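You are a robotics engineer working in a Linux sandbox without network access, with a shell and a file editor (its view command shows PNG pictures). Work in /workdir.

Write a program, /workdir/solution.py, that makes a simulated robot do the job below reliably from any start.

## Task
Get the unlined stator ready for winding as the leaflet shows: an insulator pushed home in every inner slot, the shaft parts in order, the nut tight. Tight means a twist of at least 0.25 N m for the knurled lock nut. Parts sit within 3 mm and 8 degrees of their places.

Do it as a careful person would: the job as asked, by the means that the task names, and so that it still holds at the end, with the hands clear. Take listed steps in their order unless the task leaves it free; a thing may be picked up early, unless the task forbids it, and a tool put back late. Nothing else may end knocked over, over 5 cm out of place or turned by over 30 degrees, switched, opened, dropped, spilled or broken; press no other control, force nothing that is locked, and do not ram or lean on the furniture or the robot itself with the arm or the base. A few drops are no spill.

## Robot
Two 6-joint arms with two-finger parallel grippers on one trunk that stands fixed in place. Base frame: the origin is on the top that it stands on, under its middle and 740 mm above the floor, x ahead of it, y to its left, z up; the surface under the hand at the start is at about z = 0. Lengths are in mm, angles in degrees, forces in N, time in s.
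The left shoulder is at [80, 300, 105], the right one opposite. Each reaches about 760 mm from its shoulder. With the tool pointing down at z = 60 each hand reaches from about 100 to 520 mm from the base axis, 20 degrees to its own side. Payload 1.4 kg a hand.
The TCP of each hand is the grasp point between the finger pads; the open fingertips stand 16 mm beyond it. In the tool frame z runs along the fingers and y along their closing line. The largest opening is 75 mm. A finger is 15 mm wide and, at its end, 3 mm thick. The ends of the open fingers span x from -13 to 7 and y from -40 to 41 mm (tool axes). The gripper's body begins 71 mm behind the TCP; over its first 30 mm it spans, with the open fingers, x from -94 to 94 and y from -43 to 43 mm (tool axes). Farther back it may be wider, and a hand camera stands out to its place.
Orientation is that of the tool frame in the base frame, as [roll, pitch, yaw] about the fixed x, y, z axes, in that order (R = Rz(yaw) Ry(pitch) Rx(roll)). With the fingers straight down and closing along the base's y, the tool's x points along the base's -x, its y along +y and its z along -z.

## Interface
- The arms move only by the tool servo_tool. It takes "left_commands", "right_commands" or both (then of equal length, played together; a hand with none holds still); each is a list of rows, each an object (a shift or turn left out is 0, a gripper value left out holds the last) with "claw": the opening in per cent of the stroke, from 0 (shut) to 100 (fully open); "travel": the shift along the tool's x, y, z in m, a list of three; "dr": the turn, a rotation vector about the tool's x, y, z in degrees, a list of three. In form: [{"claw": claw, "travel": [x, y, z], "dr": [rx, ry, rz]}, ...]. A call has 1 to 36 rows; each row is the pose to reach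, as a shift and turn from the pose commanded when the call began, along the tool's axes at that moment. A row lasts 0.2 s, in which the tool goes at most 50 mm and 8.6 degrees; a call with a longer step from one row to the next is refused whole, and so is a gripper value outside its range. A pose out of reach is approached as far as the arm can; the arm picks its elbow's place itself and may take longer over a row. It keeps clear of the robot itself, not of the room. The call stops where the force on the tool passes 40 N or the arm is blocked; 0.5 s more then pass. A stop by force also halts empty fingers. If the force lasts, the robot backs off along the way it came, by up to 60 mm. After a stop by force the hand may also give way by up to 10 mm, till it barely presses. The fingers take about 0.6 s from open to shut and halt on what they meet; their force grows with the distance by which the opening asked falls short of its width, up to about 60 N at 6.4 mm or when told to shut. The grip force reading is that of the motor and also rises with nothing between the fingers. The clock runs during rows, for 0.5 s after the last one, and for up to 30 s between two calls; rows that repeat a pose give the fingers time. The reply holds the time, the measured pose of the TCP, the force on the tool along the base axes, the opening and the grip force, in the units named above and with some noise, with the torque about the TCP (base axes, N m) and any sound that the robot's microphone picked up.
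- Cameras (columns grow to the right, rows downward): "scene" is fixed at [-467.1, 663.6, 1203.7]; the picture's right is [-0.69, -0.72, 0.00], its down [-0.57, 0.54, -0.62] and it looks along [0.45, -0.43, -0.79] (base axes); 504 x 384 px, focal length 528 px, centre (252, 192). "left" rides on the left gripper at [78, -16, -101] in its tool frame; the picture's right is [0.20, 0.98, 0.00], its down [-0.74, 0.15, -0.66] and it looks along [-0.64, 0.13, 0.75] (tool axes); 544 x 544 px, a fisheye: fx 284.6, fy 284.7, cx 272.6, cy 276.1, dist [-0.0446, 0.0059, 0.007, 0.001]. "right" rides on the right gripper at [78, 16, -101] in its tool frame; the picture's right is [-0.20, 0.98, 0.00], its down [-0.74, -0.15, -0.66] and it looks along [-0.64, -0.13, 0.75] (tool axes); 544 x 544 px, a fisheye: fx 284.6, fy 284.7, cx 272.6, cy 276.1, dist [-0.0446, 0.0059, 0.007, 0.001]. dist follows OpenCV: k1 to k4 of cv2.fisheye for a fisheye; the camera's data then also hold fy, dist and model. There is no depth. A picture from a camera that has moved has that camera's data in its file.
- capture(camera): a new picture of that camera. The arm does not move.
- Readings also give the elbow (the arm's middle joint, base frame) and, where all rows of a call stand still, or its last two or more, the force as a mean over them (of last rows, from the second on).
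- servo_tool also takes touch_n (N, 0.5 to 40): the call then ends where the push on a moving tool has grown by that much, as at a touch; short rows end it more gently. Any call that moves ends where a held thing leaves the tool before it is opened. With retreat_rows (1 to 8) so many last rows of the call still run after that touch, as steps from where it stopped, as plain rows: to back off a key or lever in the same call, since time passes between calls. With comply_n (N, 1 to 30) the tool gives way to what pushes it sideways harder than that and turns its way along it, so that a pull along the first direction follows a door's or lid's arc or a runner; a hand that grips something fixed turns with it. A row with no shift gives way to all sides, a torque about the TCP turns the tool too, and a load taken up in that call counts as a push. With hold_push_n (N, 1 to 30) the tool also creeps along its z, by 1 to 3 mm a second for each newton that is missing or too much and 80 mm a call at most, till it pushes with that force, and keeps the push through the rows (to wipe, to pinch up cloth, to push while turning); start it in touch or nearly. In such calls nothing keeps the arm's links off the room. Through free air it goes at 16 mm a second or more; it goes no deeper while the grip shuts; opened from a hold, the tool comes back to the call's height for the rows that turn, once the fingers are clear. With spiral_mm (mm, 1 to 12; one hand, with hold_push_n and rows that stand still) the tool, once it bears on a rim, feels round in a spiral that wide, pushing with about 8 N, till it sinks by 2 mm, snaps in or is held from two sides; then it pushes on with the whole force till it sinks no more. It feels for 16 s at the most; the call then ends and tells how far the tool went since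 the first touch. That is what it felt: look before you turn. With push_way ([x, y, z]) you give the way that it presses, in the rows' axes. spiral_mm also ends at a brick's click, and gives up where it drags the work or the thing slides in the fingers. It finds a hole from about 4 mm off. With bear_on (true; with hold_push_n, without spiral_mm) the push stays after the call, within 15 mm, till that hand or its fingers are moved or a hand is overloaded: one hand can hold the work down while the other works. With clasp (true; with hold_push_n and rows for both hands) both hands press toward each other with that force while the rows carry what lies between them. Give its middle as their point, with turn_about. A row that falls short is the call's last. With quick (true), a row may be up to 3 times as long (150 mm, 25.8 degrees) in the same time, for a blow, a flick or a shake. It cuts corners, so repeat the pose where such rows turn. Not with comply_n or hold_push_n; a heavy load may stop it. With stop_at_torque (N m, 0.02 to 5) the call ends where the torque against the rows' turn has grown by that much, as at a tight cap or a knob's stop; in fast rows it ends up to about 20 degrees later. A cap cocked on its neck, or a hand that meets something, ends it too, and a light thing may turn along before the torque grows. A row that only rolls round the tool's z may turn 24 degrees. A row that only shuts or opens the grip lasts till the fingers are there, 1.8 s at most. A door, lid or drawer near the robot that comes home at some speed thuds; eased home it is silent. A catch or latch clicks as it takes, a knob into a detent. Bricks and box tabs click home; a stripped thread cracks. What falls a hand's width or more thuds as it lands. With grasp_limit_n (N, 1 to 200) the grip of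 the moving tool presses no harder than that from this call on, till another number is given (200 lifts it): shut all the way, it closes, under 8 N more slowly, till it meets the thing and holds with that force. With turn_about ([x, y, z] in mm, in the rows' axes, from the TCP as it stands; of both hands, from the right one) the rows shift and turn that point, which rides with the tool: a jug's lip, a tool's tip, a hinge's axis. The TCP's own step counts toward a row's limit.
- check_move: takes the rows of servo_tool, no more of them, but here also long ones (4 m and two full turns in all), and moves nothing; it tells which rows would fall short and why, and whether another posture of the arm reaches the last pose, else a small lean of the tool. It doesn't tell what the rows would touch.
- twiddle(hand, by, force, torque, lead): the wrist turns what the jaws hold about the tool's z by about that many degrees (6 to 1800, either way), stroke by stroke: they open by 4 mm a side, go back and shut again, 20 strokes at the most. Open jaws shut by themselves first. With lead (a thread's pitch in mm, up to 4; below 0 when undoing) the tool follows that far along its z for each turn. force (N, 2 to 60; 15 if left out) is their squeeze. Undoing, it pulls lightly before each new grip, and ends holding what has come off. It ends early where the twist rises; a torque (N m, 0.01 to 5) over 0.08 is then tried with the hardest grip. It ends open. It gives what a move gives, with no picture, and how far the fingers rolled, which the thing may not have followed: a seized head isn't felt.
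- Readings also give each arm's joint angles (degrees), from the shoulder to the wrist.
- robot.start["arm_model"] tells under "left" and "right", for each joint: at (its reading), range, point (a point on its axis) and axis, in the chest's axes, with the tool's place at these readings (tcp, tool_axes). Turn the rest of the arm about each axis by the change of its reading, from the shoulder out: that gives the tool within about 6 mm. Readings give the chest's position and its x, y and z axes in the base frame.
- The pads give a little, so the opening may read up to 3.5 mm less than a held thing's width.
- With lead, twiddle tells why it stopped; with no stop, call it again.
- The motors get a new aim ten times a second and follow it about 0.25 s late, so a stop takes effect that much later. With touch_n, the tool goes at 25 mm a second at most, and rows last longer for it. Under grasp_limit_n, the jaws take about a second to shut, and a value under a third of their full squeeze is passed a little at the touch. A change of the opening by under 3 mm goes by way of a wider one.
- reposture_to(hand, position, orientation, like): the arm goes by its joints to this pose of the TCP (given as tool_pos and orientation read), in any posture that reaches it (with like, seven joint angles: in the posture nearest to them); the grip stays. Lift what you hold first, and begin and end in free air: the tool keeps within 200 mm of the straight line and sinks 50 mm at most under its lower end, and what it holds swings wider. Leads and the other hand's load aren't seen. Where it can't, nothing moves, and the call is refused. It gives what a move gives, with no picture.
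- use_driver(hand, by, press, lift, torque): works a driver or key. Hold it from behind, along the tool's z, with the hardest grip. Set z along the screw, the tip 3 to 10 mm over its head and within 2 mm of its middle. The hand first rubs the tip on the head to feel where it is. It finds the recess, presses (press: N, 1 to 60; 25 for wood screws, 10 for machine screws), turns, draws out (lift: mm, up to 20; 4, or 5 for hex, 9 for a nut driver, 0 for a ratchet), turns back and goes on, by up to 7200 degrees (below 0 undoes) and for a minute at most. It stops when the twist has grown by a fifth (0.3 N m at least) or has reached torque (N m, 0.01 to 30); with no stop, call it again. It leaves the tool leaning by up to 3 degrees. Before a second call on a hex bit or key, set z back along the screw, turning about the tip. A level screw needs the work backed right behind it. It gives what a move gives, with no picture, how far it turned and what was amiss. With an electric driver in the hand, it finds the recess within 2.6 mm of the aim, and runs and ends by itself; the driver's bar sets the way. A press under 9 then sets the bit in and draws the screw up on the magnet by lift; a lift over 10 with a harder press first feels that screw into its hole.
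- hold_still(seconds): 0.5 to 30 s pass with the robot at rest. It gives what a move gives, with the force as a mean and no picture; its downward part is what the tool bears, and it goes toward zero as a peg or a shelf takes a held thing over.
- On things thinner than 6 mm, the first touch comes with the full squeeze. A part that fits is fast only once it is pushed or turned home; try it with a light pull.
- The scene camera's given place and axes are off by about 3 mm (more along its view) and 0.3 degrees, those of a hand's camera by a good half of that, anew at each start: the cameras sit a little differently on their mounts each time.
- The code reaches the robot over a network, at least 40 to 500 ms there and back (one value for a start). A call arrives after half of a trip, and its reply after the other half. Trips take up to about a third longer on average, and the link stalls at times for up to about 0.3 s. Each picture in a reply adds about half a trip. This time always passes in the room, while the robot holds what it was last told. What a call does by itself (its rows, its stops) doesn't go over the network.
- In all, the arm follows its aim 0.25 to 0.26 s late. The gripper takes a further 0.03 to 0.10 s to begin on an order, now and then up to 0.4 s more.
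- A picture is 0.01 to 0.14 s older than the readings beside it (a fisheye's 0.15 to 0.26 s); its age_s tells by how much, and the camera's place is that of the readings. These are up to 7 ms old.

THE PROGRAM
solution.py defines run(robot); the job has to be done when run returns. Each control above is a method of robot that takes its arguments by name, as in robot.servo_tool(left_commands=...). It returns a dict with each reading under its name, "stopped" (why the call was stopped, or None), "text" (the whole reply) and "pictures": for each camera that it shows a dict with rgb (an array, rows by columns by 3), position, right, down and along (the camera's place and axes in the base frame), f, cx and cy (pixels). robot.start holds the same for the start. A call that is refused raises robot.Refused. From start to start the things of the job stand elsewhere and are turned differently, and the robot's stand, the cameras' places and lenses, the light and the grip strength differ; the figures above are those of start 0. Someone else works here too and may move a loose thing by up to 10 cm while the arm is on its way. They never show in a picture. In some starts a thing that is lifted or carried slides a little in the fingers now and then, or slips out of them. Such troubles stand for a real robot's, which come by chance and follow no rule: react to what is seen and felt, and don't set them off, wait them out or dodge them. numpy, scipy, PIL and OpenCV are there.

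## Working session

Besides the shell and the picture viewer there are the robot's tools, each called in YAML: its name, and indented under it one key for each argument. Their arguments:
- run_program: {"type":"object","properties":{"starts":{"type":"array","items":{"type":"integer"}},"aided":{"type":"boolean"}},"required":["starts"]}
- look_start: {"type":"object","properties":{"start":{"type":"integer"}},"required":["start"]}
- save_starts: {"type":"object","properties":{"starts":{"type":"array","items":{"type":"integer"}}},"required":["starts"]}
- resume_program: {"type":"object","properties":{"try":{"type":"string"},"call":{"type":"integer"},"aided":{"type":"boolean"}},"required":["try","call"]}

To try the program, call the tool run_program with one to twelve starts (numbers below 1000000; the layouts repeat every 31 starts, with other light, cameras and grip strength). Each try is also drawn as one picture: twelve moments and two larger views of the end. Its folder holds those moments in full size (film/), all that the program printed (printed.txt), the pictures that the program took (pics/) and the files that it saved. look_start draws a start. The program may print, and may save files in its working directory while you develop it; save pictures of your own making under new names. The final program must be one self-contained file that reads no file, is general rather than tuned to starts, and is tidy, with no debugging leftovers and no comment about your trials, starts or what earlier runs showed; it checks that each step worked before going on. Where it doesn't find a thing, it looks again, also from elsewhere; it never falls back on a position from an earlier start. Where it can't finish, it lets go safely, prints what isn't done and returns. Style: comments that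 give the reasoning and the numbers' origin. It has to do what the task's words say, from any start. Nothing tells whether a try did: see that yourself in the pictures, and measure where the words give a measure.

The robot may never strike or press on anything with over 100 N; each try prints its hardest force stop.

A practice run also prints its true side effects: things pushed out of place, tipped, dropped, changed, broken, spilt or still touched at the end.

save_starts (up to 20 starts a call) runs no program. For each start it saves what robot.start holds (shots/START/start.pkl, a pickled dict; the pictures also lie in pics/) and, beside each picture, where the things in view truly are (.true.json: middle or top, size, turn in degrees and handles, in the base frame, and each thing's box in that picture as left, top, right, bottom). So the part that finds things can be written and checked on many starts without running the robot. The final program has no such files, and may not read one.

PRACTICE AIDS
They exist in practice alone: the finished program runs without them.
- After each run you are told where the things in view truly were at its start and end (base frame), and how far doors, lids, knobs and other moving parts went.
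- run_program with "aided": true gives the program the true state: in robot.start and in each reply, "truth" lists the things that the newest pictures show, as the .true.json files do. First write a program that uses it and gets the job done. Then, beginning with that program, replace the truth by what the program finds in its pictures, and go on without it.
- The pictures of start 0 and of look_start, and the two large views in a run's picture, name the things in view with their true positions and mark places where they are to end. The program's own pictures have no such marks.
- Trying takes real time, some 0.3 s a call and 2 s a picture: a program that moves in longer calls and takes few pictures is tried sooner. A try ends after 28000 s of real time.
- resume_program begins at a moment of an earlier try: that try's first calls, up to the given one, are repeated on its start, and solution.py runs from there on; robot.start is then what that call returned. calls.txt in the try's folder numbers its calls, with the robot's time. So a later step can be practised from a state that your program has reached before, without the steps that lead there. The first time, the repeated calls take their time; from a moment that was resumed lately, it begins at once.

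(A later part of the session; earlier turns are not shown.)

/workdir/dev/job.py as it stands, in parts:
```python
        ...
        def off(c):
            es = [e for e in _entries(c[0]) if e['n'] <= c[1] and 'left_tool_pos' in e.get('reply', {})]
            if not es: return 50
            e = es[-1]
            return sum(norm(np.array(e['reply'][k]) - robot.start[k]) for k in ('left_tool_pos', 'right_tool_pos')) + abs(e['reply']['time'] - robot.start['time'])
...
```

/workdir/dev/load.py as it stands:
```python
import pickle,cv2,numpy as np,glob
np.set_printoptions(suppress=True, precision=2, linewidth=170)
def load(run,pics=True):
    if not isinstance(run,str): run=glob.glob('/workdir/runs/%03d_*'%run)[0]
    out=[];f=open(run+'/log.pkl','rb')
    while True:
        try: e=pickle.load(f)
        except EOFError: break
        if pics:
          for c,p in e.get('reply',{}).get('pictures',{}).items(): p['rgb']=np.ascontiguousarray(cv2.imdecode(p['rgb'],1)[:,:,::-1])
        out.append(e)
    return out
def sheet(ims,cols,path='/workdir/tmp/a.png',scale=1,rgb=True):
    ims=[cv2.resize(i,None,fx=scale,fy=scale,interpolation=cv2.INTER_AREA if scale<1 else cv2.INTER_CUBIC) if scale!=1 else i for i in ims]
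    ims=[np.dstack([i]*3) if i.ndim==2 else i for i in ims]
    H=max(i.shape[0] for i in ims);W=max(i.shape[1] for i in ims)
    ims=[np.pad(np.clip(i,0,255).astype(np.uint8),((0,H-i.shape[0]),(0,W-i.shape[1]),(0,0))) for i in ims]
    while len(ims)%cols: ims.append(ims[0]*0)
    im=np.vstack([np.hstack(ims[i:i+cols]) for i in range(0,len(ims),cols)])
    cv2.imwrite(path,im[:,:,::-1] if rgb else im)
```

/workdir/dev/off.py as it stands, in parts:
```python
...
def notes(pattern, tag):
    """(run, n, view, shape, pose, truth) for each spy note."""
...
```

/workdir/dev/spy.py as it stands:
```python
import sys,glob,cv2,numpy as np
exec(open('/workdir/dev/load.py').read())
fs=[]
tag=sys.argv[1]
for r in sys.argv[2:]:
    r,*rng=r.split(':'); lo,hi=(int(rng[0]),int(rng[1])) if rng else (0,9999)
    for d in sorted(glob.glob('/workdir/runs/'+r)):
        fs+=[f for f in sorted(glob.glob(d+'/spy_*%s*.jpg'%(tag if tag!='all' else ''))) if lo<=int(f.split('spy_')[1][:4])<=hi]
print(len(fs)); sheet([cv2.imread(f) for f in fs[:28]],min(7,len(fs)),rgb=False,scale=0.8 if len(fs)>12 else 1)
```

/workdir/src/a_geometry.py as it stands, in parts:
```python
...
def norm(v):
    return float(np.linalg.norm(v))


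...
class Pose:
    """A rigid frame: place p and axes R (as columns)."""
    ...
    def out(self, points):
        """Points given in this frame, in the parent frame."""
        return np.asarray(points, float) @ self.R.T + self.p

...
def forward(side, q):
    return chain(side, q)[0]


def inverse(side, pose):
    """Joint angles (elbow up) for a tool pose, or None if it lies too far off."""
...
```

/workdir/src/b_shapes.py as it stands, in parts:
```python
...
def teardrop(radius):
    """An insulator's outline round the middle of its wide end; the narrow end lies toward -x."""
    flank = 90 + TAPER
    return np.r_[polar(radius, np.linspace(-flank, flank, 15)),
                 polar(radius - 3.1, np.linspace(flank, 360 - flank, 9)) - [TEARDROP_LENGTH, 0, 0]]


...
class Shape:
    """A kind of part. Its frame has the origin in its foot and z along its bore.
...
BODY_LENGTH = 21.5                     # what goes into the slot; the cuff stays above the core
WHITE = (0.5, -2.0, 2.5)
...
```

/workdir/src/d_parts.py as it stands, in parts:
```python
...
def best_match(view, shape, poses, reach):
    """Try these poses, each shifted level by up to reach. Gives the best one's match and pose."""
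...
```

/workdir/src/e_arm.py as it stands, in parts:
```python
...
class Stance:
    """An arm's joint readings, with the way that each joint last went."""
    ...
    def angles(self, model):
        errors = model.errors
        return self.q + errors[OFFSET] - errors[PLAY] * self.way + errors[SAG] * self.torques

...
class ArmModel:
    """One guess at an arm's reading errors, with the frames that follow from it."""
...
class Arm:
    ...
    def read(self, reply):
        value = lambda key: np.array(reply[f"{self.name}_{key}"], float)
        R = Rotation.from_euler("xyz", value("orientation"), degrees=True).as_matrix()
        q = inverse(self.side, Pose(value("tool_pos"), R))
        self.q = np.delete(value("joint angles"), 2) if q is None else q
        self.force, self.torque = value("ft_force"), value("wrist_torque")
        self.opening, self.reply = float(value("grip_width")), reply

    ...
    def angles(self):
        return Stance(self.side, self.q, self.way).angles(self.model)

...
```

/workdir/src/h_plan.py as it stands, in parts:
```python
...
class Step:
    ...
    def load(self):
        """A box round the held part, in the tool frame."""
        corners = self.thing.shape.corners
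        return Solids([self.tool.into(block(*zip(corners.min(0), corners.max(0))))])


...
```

```bash
cd /workdir && export OMP_NUM_THREADS=1; cat dev/off.py; python3 dev/spy.py pick '024_start8:390:400' '024_start12:467:500' '024_start5:357:500'
```

```text
import glob, time, sys, os
for f in sorted(glob.glob('/workdir/src/*.py')) + ['/workdir/dev/load.py']: exec(compile(open(f).read(), f, 'exec'))
class FakeRobot:
    class Refused(Exception): pass
def rebuild(run, cal=True):
    L = load(run); rb = FakeRobot(); rb.start = L[0]['reply']
    arms = [Arm(rb, 'left'), Arm(rb, 'right')]; by = {a.name: a for a in arms}
    views = []; truth = {}
    for i, e in enumerate(L):
        for t in e.get('reply', {}).get('truth', []): truth[(t['name'], tuple(t['centre']))] = t
        if e['call'] == 'note' and 'stance' in e:
            n, q, way = e['stance']; a = by[n]
            v = View(L[i - 1]['reply']['pictures'][n], a, Stance(a.side, q, way)); v.truth = L[i - 1]['reply'].get('truth'); views.append(v)
    f = run + '/cal2.pkl'
    if not os.path.exists(f):
        stator = None; S = []
        for v in views:
            st = search_stator(v, stator)
            if st is not None: stator = st; S.append(Sighting(v, stator))
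        stator = calibrate(arms, stator, S)
        pickle.dump(([a.model.errors for a in arms], stator.p, stator.R), open(f, 'wb'))
    E, p, R = pickle.load(open(f, 'rb'))
    for a, e in zip(arms, E): a.model = ArmModel(a.side, e)
    for v in views: v.pose = v.stance.camera(v.arm.model)
    return arms, Pose(p, R), views, list(truth.values())
RUNS = sorted(glob.glob('/workdir/runs/015_start*'), key=lambda r: int(r.split('start')[1]))
KIND = {'slot i': INSULATOR, 'red hu': GUARD, 'brass ': SPACER, 'green ': PLATE, 'black ': COLLAR, 'knurle': NUT}
def kind(t): return KIND.get(t['name'][:6]) if t['size'][2] < 50 else None
def overlay(v, shape, pose, half=40, k=3, color=(255, 0, 255), base=None):
    u = np.round(v.pixels(pose.out(shape.middle))) if base is None else base
    im = cv2.resize(cv2.getRectSubPix(v.rgb, (2 * half + 1,) * 2, tuple(map(float, np.clip(u, 0, 543)))), None, fx=k, fy=k, interpolation=cv2.INTER_CUBIC)
    P, N = outline(v, shape, pose); ok = v.shows(pose.out(P))
    for p, o in zip((v.pixels(pose.out(P)) - u + half + 0.5) * k - 0.5, ok): cv2.circle(im, tuple(np.round(p).astype(int)), 1 if k > 2 else 0, color if o else (255, 255, 0), -1)
    return im
def put(im, s): cv2.putText(im, s, (2, 12), 0, 0.42, (255, 255, 0)); return im
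def scene_of(run, stator):
    k, P, clear, racks, boards, behind = pickle.load(open(run + '/scene.pkl', 'rb'))
    sc = Scene(stator); sc.clear, sc.behind, sc.boards = clear, behind, boards; sc.racks = [Pose(*r) for r in racks]
    sc.things = [Thing((SHAFT_PARTS + [INSULATOR])[i], Pose(p, R), f) for i, (p, R, f) in zip(k, P)]
    return sc
def gname(shape, g):
    R = g.tool.R; return 'g%d(yaw %d lean %d)' % (grasps(shape).index(g), heading(-R[:, 0]), math.degrees(math.acos(-R[2, 2])))

_ALL = SHAFT_PARTS + [INSULATOR]
def log(*a): pass
def spy(*a): pass
class _A: pass
def notes(pattern, tag):
    """(run, n, view, shape, pose, truth) for each spy note."""
    for run in sorted(glob.glob('/workdir/runs/' + pattern)):
        L = load(run, pics=False); last = None
        for e in L:
            if e['call'] == 'capture': last = e
            if e['call'] == 'note' and e.get('tag') == tag and 'cam' in e:
                a = _A(); a.name = e['arm']; a.side = 1 if a.name == 'left' else -1; a.model = ArmModel(a.side, e['errors']); a.opening = e['opening']
                p = dict(last['reply']['pictures'][a.name]); p['rgb'] = np.ascontiguousarray(cv2.imdecode(p['rgb'], 1)[:, :, ::-1])
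                v = View(p, a, Stance(a.side, HOME, np.zeros(6))); v.pose = Pose(*e['cam']); shape = _ALL[e['shape']]; pose = Pose(*e['pose']); v.note = e
                c = pose.out(shape.middle); tr = [t for t in last['reply'].get('truth', []) if norm(t['centre'] - c) < 12]
                yield os.path.basename(run), e['n'], v, shape, pose, tr[0] if tr else None
13
```

View /workdir/tmp/a.png

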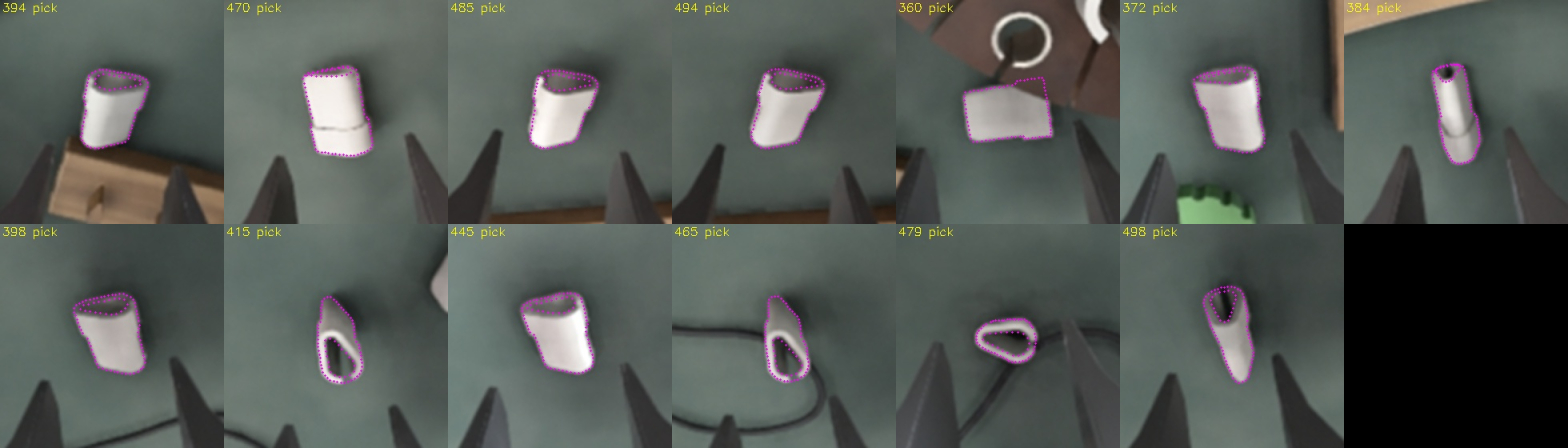

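```bash
cd /workdir && export OMP_NUM_THREADS=1; cat > tmp/z1.py <<'E'
exec(open('/workdir/dev/off.py').read())
np.set_printoptions(suppress=True, precision=1, linewidth=200)
def model(run,name):
    f=sorted(glob.glob(run+'/state_*.pkl'))[0]; st=pickle.load(open(f,'rb')); return ArmModel(1 if name=='left' else -1, st['arms'][name][0])
for run,ns in (('024_start8',range(396,401)),('024_start12',range(487,492)),('024_start5',(399,400,401,446,447,499,500)),('024_start4',(472,473,474,598,599,600))):
    run='/workdir/runs/'+run
    for e in load(run,False):
        if e['call']=='servo_tool' and e['n'] in ns:
            name='left' if 'left_commands' in e['args'] else 'right'; r=e['reply']; side=1 if name=='left' else -1; m=model(run,name)
            R = Rotation.from_euler("xyz", r[name+"_orientation"], degrees=True).as_matrix(); q=inverse(side,Pose(r[name+'_tool_pos'],R))
            T=m.foot*forward(side,Stance(side,q,np.zeros(6)).angles(m)); w=r[name+'_grip_width']/2
            print(run[-7:],e['n'],name,'tips z',T.out([[4,w,16],[4,-w,16]])[:,2],'cam',T.out([[110,-31*side,-97],[110,-side,-97]]).ravel(),'F',r[name+'_ft_force'],r[name+'_wrist_torque'])
E
python3 tmp/z1.py
```

```text
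_start8 396 left tips z [2.7 2.4] cam [ 22.4 129.1  14.6  20.  159.   14.8] F [-0.6, 1.3, 6.8] [-0.12, 0.1, -0.03]
_start8 397 left tips z [2.6 2.6] cam [ 24.1 127.7  14.3  21.7 157.7  14.3] F [-1.0, 0.5, 8.1] [-0.17, 0.05, -0.08]
_start8 398 left tips z [1.9 1.5] cam [ 22.2 130.8  13.3  19.8 160.7  13.6] F [-3.5, 2.6, 7.7] [-0.28, 0.03, 0.02]
_start8 399 left tips z [2.4 1.8] cam [ 24.2 130.7  14.2  21.9 160.6  14.7] F [-4.3, 2.2, 11.3] [-0.21, 0.07, -0.08]
_start8 400 left tips z [2.2 1.7] cam [ 22.3 132.1  14.1  20.  162.   14.6] F [-6.2, 2.2, 13.4] [-0.29, 0.04, -0.03]
start12 487 left tips z [3.7 3.5] cam [-25.1 114.5  15.1 -14.8 142.6  15.3] F [-4.8, 1.8, 10.8] [-0.16, 0.19, -0.07]
start12 488 left tips z [3.4 3.5] cam [-23.3 115.3  14.9 -13.2 143.6  14.9] F [-3.4, 2.3, 11.2] [0.21, 0.08, 0.14]
start12 489 left tips z [3.2 3.4] cam [-25.1 112.8  16.1 -15.1 141.1  15.9] F [-5.0, 2.0, 12.0] [0.22, 0.06, 0.19]
start12 490 left tips z [3.5 3.1] cam [-25.  116.7  14.  -14.5 144.9  14.3] F [-6.3, 5.1, 16.4] [-0.3, 0.21, -0.1]
start12 491 left tips z [3.6 3. ] cam [-25.3 118.2  15.4 -15.  146.3  15.9] F [-7.4, 3.8, 19.1] [-0.32, 0.24, -0.1]
_start5 399 right tips z [34.3 34.1] cam [ 403.2 -264.    46.4  373.2 -263.    46.2] F [7.4, 1.1, 1.2] [0.11, 0.11, -0.03]
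_start5 400 right tips z [2.  2.1] cam [ 403.3 -265.2   14.   373.3 -264.2   14.1] F [0.4, 1.8, 4.9] [0.11, 0.04, -0.12]
_start5 401 right tips z [1.9 2. ] cam [ 403.1 -265.3   13.9  373.2 -264.3   14. ] F [1.0, 1.5, 5.2] [0.12, 0.19, -0.09]
_start5 446 right tips z [37.  37.4] cam [  -8.7 -404.4   48.1  -33.  -421.9   48.4] F [-0.5, -2.1, 2.6] [0.11, 0.02, -0.05]
_start5 447 right tips z [3.2 3.1] cam [  -8.7 -403.7   14.7  -33.  -421.2   14.6] F [0.3, 1.6, 7.6] [0.07, 0.15, -0.09]
_start5 499 right tips z [36.8 36.6] cam [ 500.1 -203.9   48.1  470.1 -203.1   47.9] F [-0.8, -0.2, 2.3] [0.08, 0.16, 0.0]
_start5 500 right tips z [1.9 1.7] cam [ 500.  -206.7   13.2  470.  -205.7   13. ] F [-0.1, 0.8, 3.6] [0.04, 0.07, -0.06]
_start4 472 right tips z [3.5 3.4] cam [ 192.4 -197.3   15.3  222.2 -193.7   15.3] F [-1.5, -2.0, 8.2] [-0.04, -0.25, -0.09]
_start4 473 right tips z [3.7 3.4] cam [ 192.  -197.6   14.9  221.8 -194.2   14.7] F [-2.9, -3.2, 10.5] [-0.09, -0.27, -0.1]
_start4 474 right tips z [3.7 3.3] cam [ 191.  -197.9   15.   220.8 -194.4   14.7] F [-2.3, -4.8, 12.6] [-0.07, -0.33, -0.15]
_start4 598 left tips z [2.  2.2] cam [  1.  560.4  13.9   3.  590.3  13.6] F [0.0, -0.6, 4.3] [-0.06, 0.07, 0.03]
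_start4 599 left tips z [2.2 2.2] cam [  1.6 558.7  13.7   3.6 588.6  13.7] F [-1.8, -0.7, 5.4] [-0.17, 0.07, -0.04]
_start4 600 left tips z [2.1 2.2] cam [  1.8 558.4  12.7   3.9 588.3  12.6] F [-0.9, 0.2, 6.4] [-0.09, 0.09, 0.01]
```

```bash
cd /workdir && export OMP_NUM_THREADS=1; cat > tmp/z2.py <<'E'
exec(open('/workdir/dev/off.py').read())
np.set_printoptions(suppress=True, precision=2, linewidth=200)
D=[d for d in notes('024_*','pick') if d[3] is INSULATOR and d[5] is not None and d[5]['tilt']<5 and d[4].R[2,2]>.9]
seen=set(); E=[]
for d in D:
    key=d[0],tuple(d[5]['centre'])
    if key not in seen: seen.add(key); E.append(d)
print(len(E))
for low,z0 in ((0.8,-0.8),(0.8,0),(0.0,0),(0.8,1.0),(0.8,2.0)):
    S=Shape("insulator", [(teardrop(7.4), BODY_LENGTH, 32.0), (teardrop(6.0), low, BODY_LENGTH)],teardrop(4.8), WHITE, 0.5,[(0,0,-1)],360.)
    INSULATOR_=INSULATOR; INSULATOR=S; rows=[]
    for run,n,v,_,pose,t in E:
        floor=t['foot_top_z'][0]
        P=Pose([pose.p[0],pose.p[1],floor+z0],pose.R); m,P=best_match(v,S,[P],3)
        c=P.out(S.middle); ray=c-v.pose.p; h=ray[:2]/norm(ray[:2]); err=(c-t['centre'])[:2]
        rows.append((m,norm(ray[:2])/-ray[2],err@h,err@[-h[1],h[0]],v.arm.side,int(run.split('start')[1])))
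    INSULATOR=INSULATOR_; a=np.array(rows); A=np.c_[a[:,1],np.ones(len(a))]; x=np.linalg.lstsq(A,a[:,2],rcond=None)[0]
    print(low,z0,'match %.3f'%a[:,0].mean(),'along mean %.2f std %.2f'%(a[:,2].mean(),a[:,2].std()),'fit',x,'res %.2f'%(a[:,2]-A@x).std(),'lat %.2f %.2f'%(a[:,3].mean(),a[:,3].std()), 'tan',np.percentile(a[:,1],[0,50,90,100]))
    if z0==0 and low==.8:
        for s in sorted(set(a[:,5])):
            for side in (1,-1):
                b=a[(a[:,5]==s)&(a[:,4]==side)]
                if len(b): print('   ',s,side,len(b),b[:,2].mean().round(1),b[:,2].std().round(1),b[:,3].mean().round(1),b[:,3].std().round(1))
E
python3 tmp/z2.py
```

```text
110
0.8 -0.8 match 0.802 along mean 1.11 std 1.28 fit [ 2.84 -0.22] res 1.09 lat -0.09 0.91 tan [0.07 0.47 0.69 1.37]
0.8 0 match 0.805 along mean 0.69 std 1.19 fit [ 2.   -0.24] res 1.09 lat -0.09 0.92 tan [0.07 0.47 0.69 1.37]
    0.0 1 14 0.5 0.9 -0.1 0.7
    0.0 -1 1 -1.7 0.0 -1.9 0.0
    3.0 1 14 0.2 1.4 0.3 0.8
    3.0 -1 1 0.6 0.0 -0.2 0.0
    4.0 1 19 0.5 1.2 0.0 1.2
    4.0 -1 2 0.9 0.1 0.2 0.0
    5.0 1 6 0.2 1.6 0.6 0.6
    5.0 -1 10 1.4 0.7 -0.1 0.5
    6.0 1 4 -0.6 0.9 -0.6 0.9
    6.0 -1 10 1.3 0.6 -0.7 0.7
    8.0 1 7 0.9 1.2 0.3 1.0
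    8.0 -1 7 1.0 1.1 -0.4 0.5
    12.0 1 4 0.8 0.9 -0.0 0.6
    12.0 -1 11 1.4 0.9 -0.3 0.9
0.0 0 match 0.803 along mean 0.75 std 1.20 fit [ 2.16 -0.26] res 1.08 lat -0.09 0.91 tan [0.07 0.47 0.69 1.37]
0.8 1.0 match 0.809 along mean 0.19 std 1.10 fit [ 0.89 -0.23] res 1.08 lat -0.09 0.91 tan [0.07 0.47 0.69 1.37]
0.8 2.0 match 0.811 along mean -0.33 std 1.07 fit [-0.09 -0.28] res 1.07 lat -0.09 0.91 tan [0.07 0.47 0.69 1.37]
```

```bash
cd /workdir && export OMP_NUM_THREADS=1; cat > tmp/mv.py <<'E'
import sys,json
exec(open('/workdir/dev/load.py').read())
for d in sorted(glob.glob('/workdir/runs/'+sys.argv[1])):
    L=load(d,False); known={}
    for e in L:
        for t in e.get('reply',{}).get('truth') or []:
            k=known.setdefault(t['name'],[]); p=np.array(t['centre'])
            if (e['n']<=78 or 'insul' not in t['name'] or 'board' in t['name']) and p[2]<60 and not any(np.linalg.norm(p-q)<4 for q,_ in k): k.append((p,e['n']))
    print(d[-8:],{n[-12:]:(len(k) if len(k)>3 else [(p[:2].astype(int).tolist(),m) for p,m in k]) for n,k in known.items() if len(k)>1 and 'plug' not in n and 'label' not in n})
E
python3 tmp/mv.py '024_*' | cut -c1-600; python3 - <<'E'
import json,glob
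names={}
for f in glob.glob('/workdir/shots/*/pics/*.true.json')+glob.glob('/workdir/shots/*/*.true.json'):
    J=json.load(open(f)); J=J if isinstance(J,list) else J.get('things',J)
    for t in J: names.setdefault(t['name'],t)
for n,t in names.items(): print(n,t.get('size'),t.get('foot_top_z'))
E
```

```text
4_start0 {'ot insulator': 14}
_start12 {'ot insulator': 14}
_start17 {'ot insulator': 14}
4_start3 {'ot insulator': 14}
4_start4 {'ot insulator': 14}
4_start5 {'ot insulator': 14}
4_start6 {'ot insulator': 14, 'ed hub guard': [([376, 56], 0), ([390, 66], 497)], 'shaft spacer': [([364, 376], 0), ([365, 377], 515)]}
4_start8 {'ot insulator': 14}
slot insulator [23.0, 15.0, 32.0] [0.0, 32.0]
red hub guard [52.0, 52.0, 12.0] [0.0, 12.0]
brass shaft spacer [25.0, 24.0, 34.0] [0.0, 34.0]
green index plate [54.0, 53.0, 10.0] [0.0, 10.0]
black shaft collar [30.0, 29.0, 20.0] [0.0, 20.0]
knurled lock nut [36.0, 34.0, 14.0] [0.0, 14.0]
```

```bash
cd /workdir && wc -l src/* dev/*.py && cat mk.sh && cat src/a_geometry.py src/b_shapes.py
```

```text
   160 src/a_geometry.py
   122 src/b_shapes.py
   169 src/c_vision.py
   170 src/d_parts.py
   215 src/e_arm.py
    46 src/f_calibrate.py
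   315 src/g_scene.py
   360 src/h_plan.py
   602 src/i_job.py
    31 dev/base0.py
    82 dev/base1.py
    80 dev/common.py
    16 dev/exp1.py
    18 dev/exp10.py
    20 dev/exp2.py
    28 dev/exp3.py
    16 dev/exp4.py
    13 dev/exp5.py
    17 dev/exp6.py
    20 dev/exp7.py
    34 dev/exp8.py
    30 dev/exp9.py
    22 dev/hooks.py
    27 dev/inhand.py
    63 dev/job.py
    20 dev/load.py
    59 dev/off.py
    15 dev/r1.py
    19 dev/r2.py
     6 dev/r3.py
     9 dev/spy.py
    34 dev/steps.py
    15 dev/truth.py
    27 dev/vis0.py
  2880 total
#!/bin/sh
# usage: mk.sh [dev files...]   (no arguments: the clean final build)
cd /workdir
if [ $# -eq 0 ]; then cat src/*.py | grep -v '#DBG$' > solution.py; else cat src/*.py "$@" > solution.py; fi
python3 -c "import ast;ast.parse(open('solution.py').read())" && wc -l solution.py
import collections
import contextlib
import functools
import itertools
import math

import cv2
import numpy as np
from scipy.optimize import least_squares, linear_sum_assignment
from scipy.spatial import ConvexHull
from scipy.spatial.transform import Rotation

# Lengths are in mm and angles in degrees throughout.

# ---------------------------------------------------------------- geometry

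UP = np.array([0.0, 0.0, 1.0])
DOWN = np.diag([-1.0, 1.0, -1.0])      # tool axes with the fingers straight down


def rot_x(a):
    c, s = math.cos(math.radians(a)), math.sin(math.radians(a))
    return np.array([[1, 0, 0], [0, c, -s], [0, s, c]])


def rot_y(a):
    c, s = math.cos(math.radians(a)), math.sin(math.radians(a))
    return np.array([[c, 0, s], [0, 1, 0], [-s, 0, c]])


def rot_z(a):
    c, s = math.cos(math.radians(a)), math.sin(math.radians(a))
    return np.array([[c, -s, 0], [s, c, 0], [0, 0, 1]])


def from_rotvec(v):
    return cv2.Rodrigues(np.radians(np.asarray(v, float)))[0]


def to_rotvec(R):
    return Rotation.from_matrix(R).as_rotvec(degrees=True)


def norm(v):
    return float(np.linalg.norm(v))


def wrap(a, period=360.0):
    return (a + period / 2) % period - period / 2


def heading(v):
    return math.degrees(math.atan2(v[1], v[0]))


def polar(radius, angle):
    a = np.radians(angle)
    return np.stack([radius * np.cos(a), radius * np.sin(a), 0 * a * radius], -1)


class Pose:
    """A rigid frame: place p and axes R (as columns)."""

    def __init__(self, p, R=np.eye(3)):
        self.p, self.R = np.array(p, float), R

    def __mul__(self, other):
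        return Pose(self.p + self.R @ other.p, self.R @ other.R)

    def inv(self):
        return Pose(-self.R.T @ self.p, self.R.T)

    def out(self, points):
        """Points given in this frame, in the parent frame."""
        return np.asarray(points, float) @ self.R.T + self.p

    def into(self, points):
        return (np.asarray(points, float) - self.p) @ self.R

    def moved(self, shift):
        return Pose(self.p + shift, self.R)

    def nudged(self, x):
        """Shifted by x[:3] and turned about its own origin by the rotation vector x[3:]."""
        return Pose(self.p + x[:3], from_rotvec(x[3:6]) @ self.R)

    def toward(self, other, t):
        turn = from_rotvec(t * to_rotvec(other.R @ self.R.T))
        return Pose(self.p + t * (other.p - self.p), turn @ self.R)

    def apart(self, other):
        return norm(self.p - other.p), norm(to_rotvec(self.R @ other.R.T))


# -------------------------------------------------------------- kinematics
# Link lengths and joint ranges are those of robot.start["arm_model"], taken at the
# readings (0, 0, 90, 0, 90, 0). The two arms mirror each other; side is +1 for the left.

JOINT_LOW = np.array([-148.0, -88, 2, -88, 2, -118])
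JOINT_HIGH = np.array([173.0, 118, 175, 88, 178, 118])
FLANGE = np.array([[0, 0, 1.0], [0, 1, 0], [-1, 0, 0]])


def shoulder(side):
    return np.array([60.0, 300.0 * side, 105.0])


def chain(side, q):
    """The tool's pose, a point on each joint's axis, and the axes."""
    R1 = rot_z(-side * q[0])
    p2 = shoulder(side) + 20 * R1[:, 0]
    p3 = p2 + 264 * (R1 @ rot_y(q[1]))[:, 2]
    p4 = p3 + R1 @ rot_y(q[1] + q[2] - 90) @ [245, 0, 60]
    R4 = R1 @ rot_y(q[1] + q[2] + q[3] - 90)
    p5 = p4 + 74 * R4[:, 0]
    R5 = R4 @ rot_z(side * (q[4] - 90))
    R6 = R5 @ rot_x(-side * q[5])
    axes = [-side * UP, R1[:, 1], R1[:, 1], R1[:, 1], side * R4[:, 2], -side * R5[:, 0]]
    return (Pose(p5 + R6 @ [166.3, 0, -44], R6 @ FLANGE),
            np.array([shoulder(side), p2, p3, p4, p5, p5]), np.array(axes))


def forward(side, q):
    return chain(side, q)[0]


def inverse(side, pose):
    """Joint angles (elbow up) for a tool pose, or None if it lies too far off."""
    wrist = pose.p - 166.3 * pose.R[:, 2] - 44 * pose.R[:, 0] - shoulder(side)
    azimuth = heading(wrist)
    M = rot_z(-azimuth) @ pose.R @ FLANGE.T
    pitch = wrap(heading([M[0, 0], -M[2, 0]]) - 90) + 90
    sway = math.degrees(math.asin(max(-1.0, min(1.0, M[1, 0]))))
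    M = rot_z(-sway) @ rot_y(-pitch) @ M
    r = math.hypot(wrist[0], wrist[1]) - 20 - 74 * math.cos(math.radians(pitch))
    z = wrist[2] + 74 * math.sin(math.radians(pitch))
    span = math.hypot(r, z)
    cosine = (264 ** 2 + span ** 2 - 245 ** 2 - 60 ** 2) / (2 * 264 * span)
    if abs(cosine) > 1:
        return None
    q2 = math.atan2(r, z) - math.acos(cosine)
    forearm = heading([r - 264 * math.sin(q2), 264 * math.cos(q2) - z]) + heading([245, 60])
    q2 = math.degrees(q2)
    return np.array([-side * azimuth, q2, forearm - q2 + 90, pitch - forearm,
                     90 + side * sway, -side * heading([M[1, 1], M[2, 1]])])


def joint_room(q):
    """Degrees left before the nearest end of a joint's range."""
    return -180.0 if q is None else float(min((q - JOINT_LOW).min(), (JOINT_HIGH - q).min()))


def camera_mount(side):
    """The hand camera in the tool frame, as specified."""
    u, _, v = np.linalg.svd([[0.2030 * side, -0.7385, -0.6430],
                             [0.9792, 0.1535 * side, 0.1328 * side],
                             [0.0, -0.6566, 0.7543]])
    return Pose([78.0, -16.0 * side, -101.0], u @ v)


# ------------------------------------------------------------------ shapes
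# Sizes were measured in hand-camera pictures, against the arms' own travel.

SLOTS = 14
SLOT_STEP = 360.0 / SLOTS
CORE_RADIUS, CORE_BOTTOM, CORE_TOP = 76.0, 58.0, 78.5
EYELET_CIRCLE, EYELET_RADIUS, EYELET_Z = 65.6, 5.3, 79.8     # the white liners of the outer slots
SLOT_CIRCLE = 50.1                     # the middle of each inner slot's wide end
SHAFT_RADIUS, SHAFT_TOP = 7.5, 164.0
EYELETS = polar(EYELET_CIRCLE, np.arange(SLOTS) * SLOT_STEP) + EYELET_Z * UP


def circle(radius):
    return polar(radius, np.arange(0, 360, 10.0))


def teardrop(radius):
    """An insulator's outline round the middle of its wide end; the narrow end lies toward -x."""
    flank = 90 + TAPER
    return np.r_[polar(radius, np.linspace(-flank, flank, 15)),
                 polar(radius - 3.1, np.linspace(flank, 360 - flank, 9)) - [TEARDROP_LENGTH, 0, 0]]


def resting_axes(down):
    """The axes of a part that rests with this direction of its own frame down."""
    down = np.array(down) / norm(down)
    axis = np.cross(UP, down)
    return from_rotvec((axis / norm(axis) if norm(axis) else np.array([1, 0, 0]))
                       * math.degrees(math.acos(-down[2])))


class Shape:
    """A kind of part. Its frame has the origin in its foot and z along its bore.

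    tint weighs the logs of red, green and blue so that the part is lighter than all that lies
    round it, by about contrast; downs are the directions on which it can rest.
    """

    def __init__(self, name, layers, bore, tint, contrast, downs, period=0.0):
        self.name, self.bore, self.tint, self.contrast, self.period = name, bore, tint, contrast, period
        self.solids = [np.r_[outline + low * UP, outline + high * UP] for outline, low, high in layers]
        self.corners = np.concatenate(self.solids)
        self.middle = (self.corners.min(0) + self.corners.max(0)) / 2
        self.height, self.radius = self.corners[:, 2].max(), self.corners[:, 0].max()
        self.rests = [resting_axes(down) for down in downs]

    def resting(self, R, middle, floor):
        """The pose with these axes that has its middle over that point and lies on the floor."""
        p = middle - R @ self.middle
        return Pose([p[0], p[1], floor - (self.corners @ R[2]).min()], R)


def ring(name, diameter, height, bore, tint, contrast, period=0.0):
    return Shape(name, [(circle(diameter / 2), 0, height)], circle(bore / 2), tint, contrast,
                 [(0, 0, -1), (1, 0, 0)], period)


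TEARDROP_LENGTH, TAPER = 11.9, 15.0    # between the middles of the two round ends; a flank's slant
BODY_LENGTH = 21.5                     # what goes into the slot; the cuff stays above the core
WHITE = (0.5, -2.0, 2.5)
# Lying, an insulator rests on its cuff and its foot, so 3.7 degrees off level.
INSULATOR = Shape("insulator", [(teardrop(7.4), BODY_LENGTH, 32.0), (teardrop(6.0), 0.8, BODY_LENGTH)],
                  teardrop(4.8), WHITE, 0.5,
                  [(0, 0, -1), (-0.26, 0.97, -0.065), (-0.26, -0.97, -0.065), (1, 0, -0.065), (0, 0, 1)], 360.0)
CUFF = Shape("cuff", [(teardrop(7.4), BODY_LENGTH, 32.0)], teardrop(4.8), WHITE, 0.5, [])     # what shows of one in its slot
GUARD = ring("red hub guard", 52, 12, 19.5, (1, -1, 0), 0.9)
SPACER = ring("brass spacer", 24.5, 34, 15.5, (0.6, 0.4, -1), 0.7)
PLATE = ring("green index plate", 53, 10, 15.5, (-0.3, 1.6, -0.8), 0.6, SLOT_STEP)
COLLAR = ring("black collar", 30, 20, 15.5, (0.8, -1.8, 0), 1.0)
NUT = ring("lock nut", 36, 14, 15.0, (1.0, -1.2, 1.2), 0.5)
SHAFT_PARTS = [GUARD, SPACER, PLATE, COLLAR, NUT]      # in the leaflet's order
WEIGHTS = {INSULATOR: 0.0, GUARD: 0.25, SPACER: 0.75, PLATE: 1.0, COLLAR: 0.6, NUT: 0.7}   # N, from the wrist's sag


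class Solids:
    """Some convex bodies, each given by its corners."""

    def __init__(self, bodies):
        faces = [np.unique(ConvexHull(body).equations.round(5), axis=0) for body in bodies]
        self.corners, self.faces = np.concatenate(bodies), np.concatenate(faces)
        self.firsts = np.cumsum([0] + [len(f) for f in faces[:-1]])

    def outside(self, points):
        return points @ self.faces[:, :3].T + self.faces[:, 3]

    def gap(self, points):
        """How far the nearest of these points is from the bodies, or a little less."""
        return float(np.maximum.reduceat(self.outside(points), self.firsts, 1).min()) if len(points) else 99.0

    def hide(self, eye, points, margin):
        """Which points lie behind one of the bodies, grown by margin, as seen from eye."""
        near, far = self.outside(eye) - margin, self.outside(points) - margin
        cross = near / (near - far + 1e-9)
        enter = np.maximum.reduceat(np.where(far < near, cross, 0), self.firsts, 1)
        leave = np.minimum.reduceat(np.where(far >= near, cross, 1), self.firsts, 1)
        return (enter < np.minimum(leave, 1)).any(1)


def block(xs, ys, zs):
    return np.array(list(itertools.product(xs, ys, zs)), float)


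def finger_bodies(opening):
    """The fingers in the tool frame: flat wedges, 3 mm thick at the tip and 25 mm at the root."""
    profile = [(4, 16), (10, -65), (-97, -65), (-97, -53), (-9, 16)]
    finger = np.array([(x, opening / 2 + thick * (3 + 0.28 * (16 - z)), z) for x, z in profile for thick in (0, 1)])
    return [finger, finger * [1, -1, 1], block((-100, 10), (-43, 43), (-65, -101))]


@functools.cache
def fingers(opening):
    return Solids(finger_bodies(opening))


@functools.cache
def hand(side, opening):
    """The whole hand in the tool frame: fingers and palm, wrist, camera and its stalk."""
    wrist = np.array([[x - 44, y, z] for x, y, _ in polar(36.0, np.arange(0, 360, 45.0)) for z in (-100, -200)])
    return Solids(finger_bodies(opening) + [wrist, block((68, 110), (-31 * side, -side), (-97, -139)),
                                            block((-20, 72), (-31 * side, 15 * side), (-108, -139))])
```

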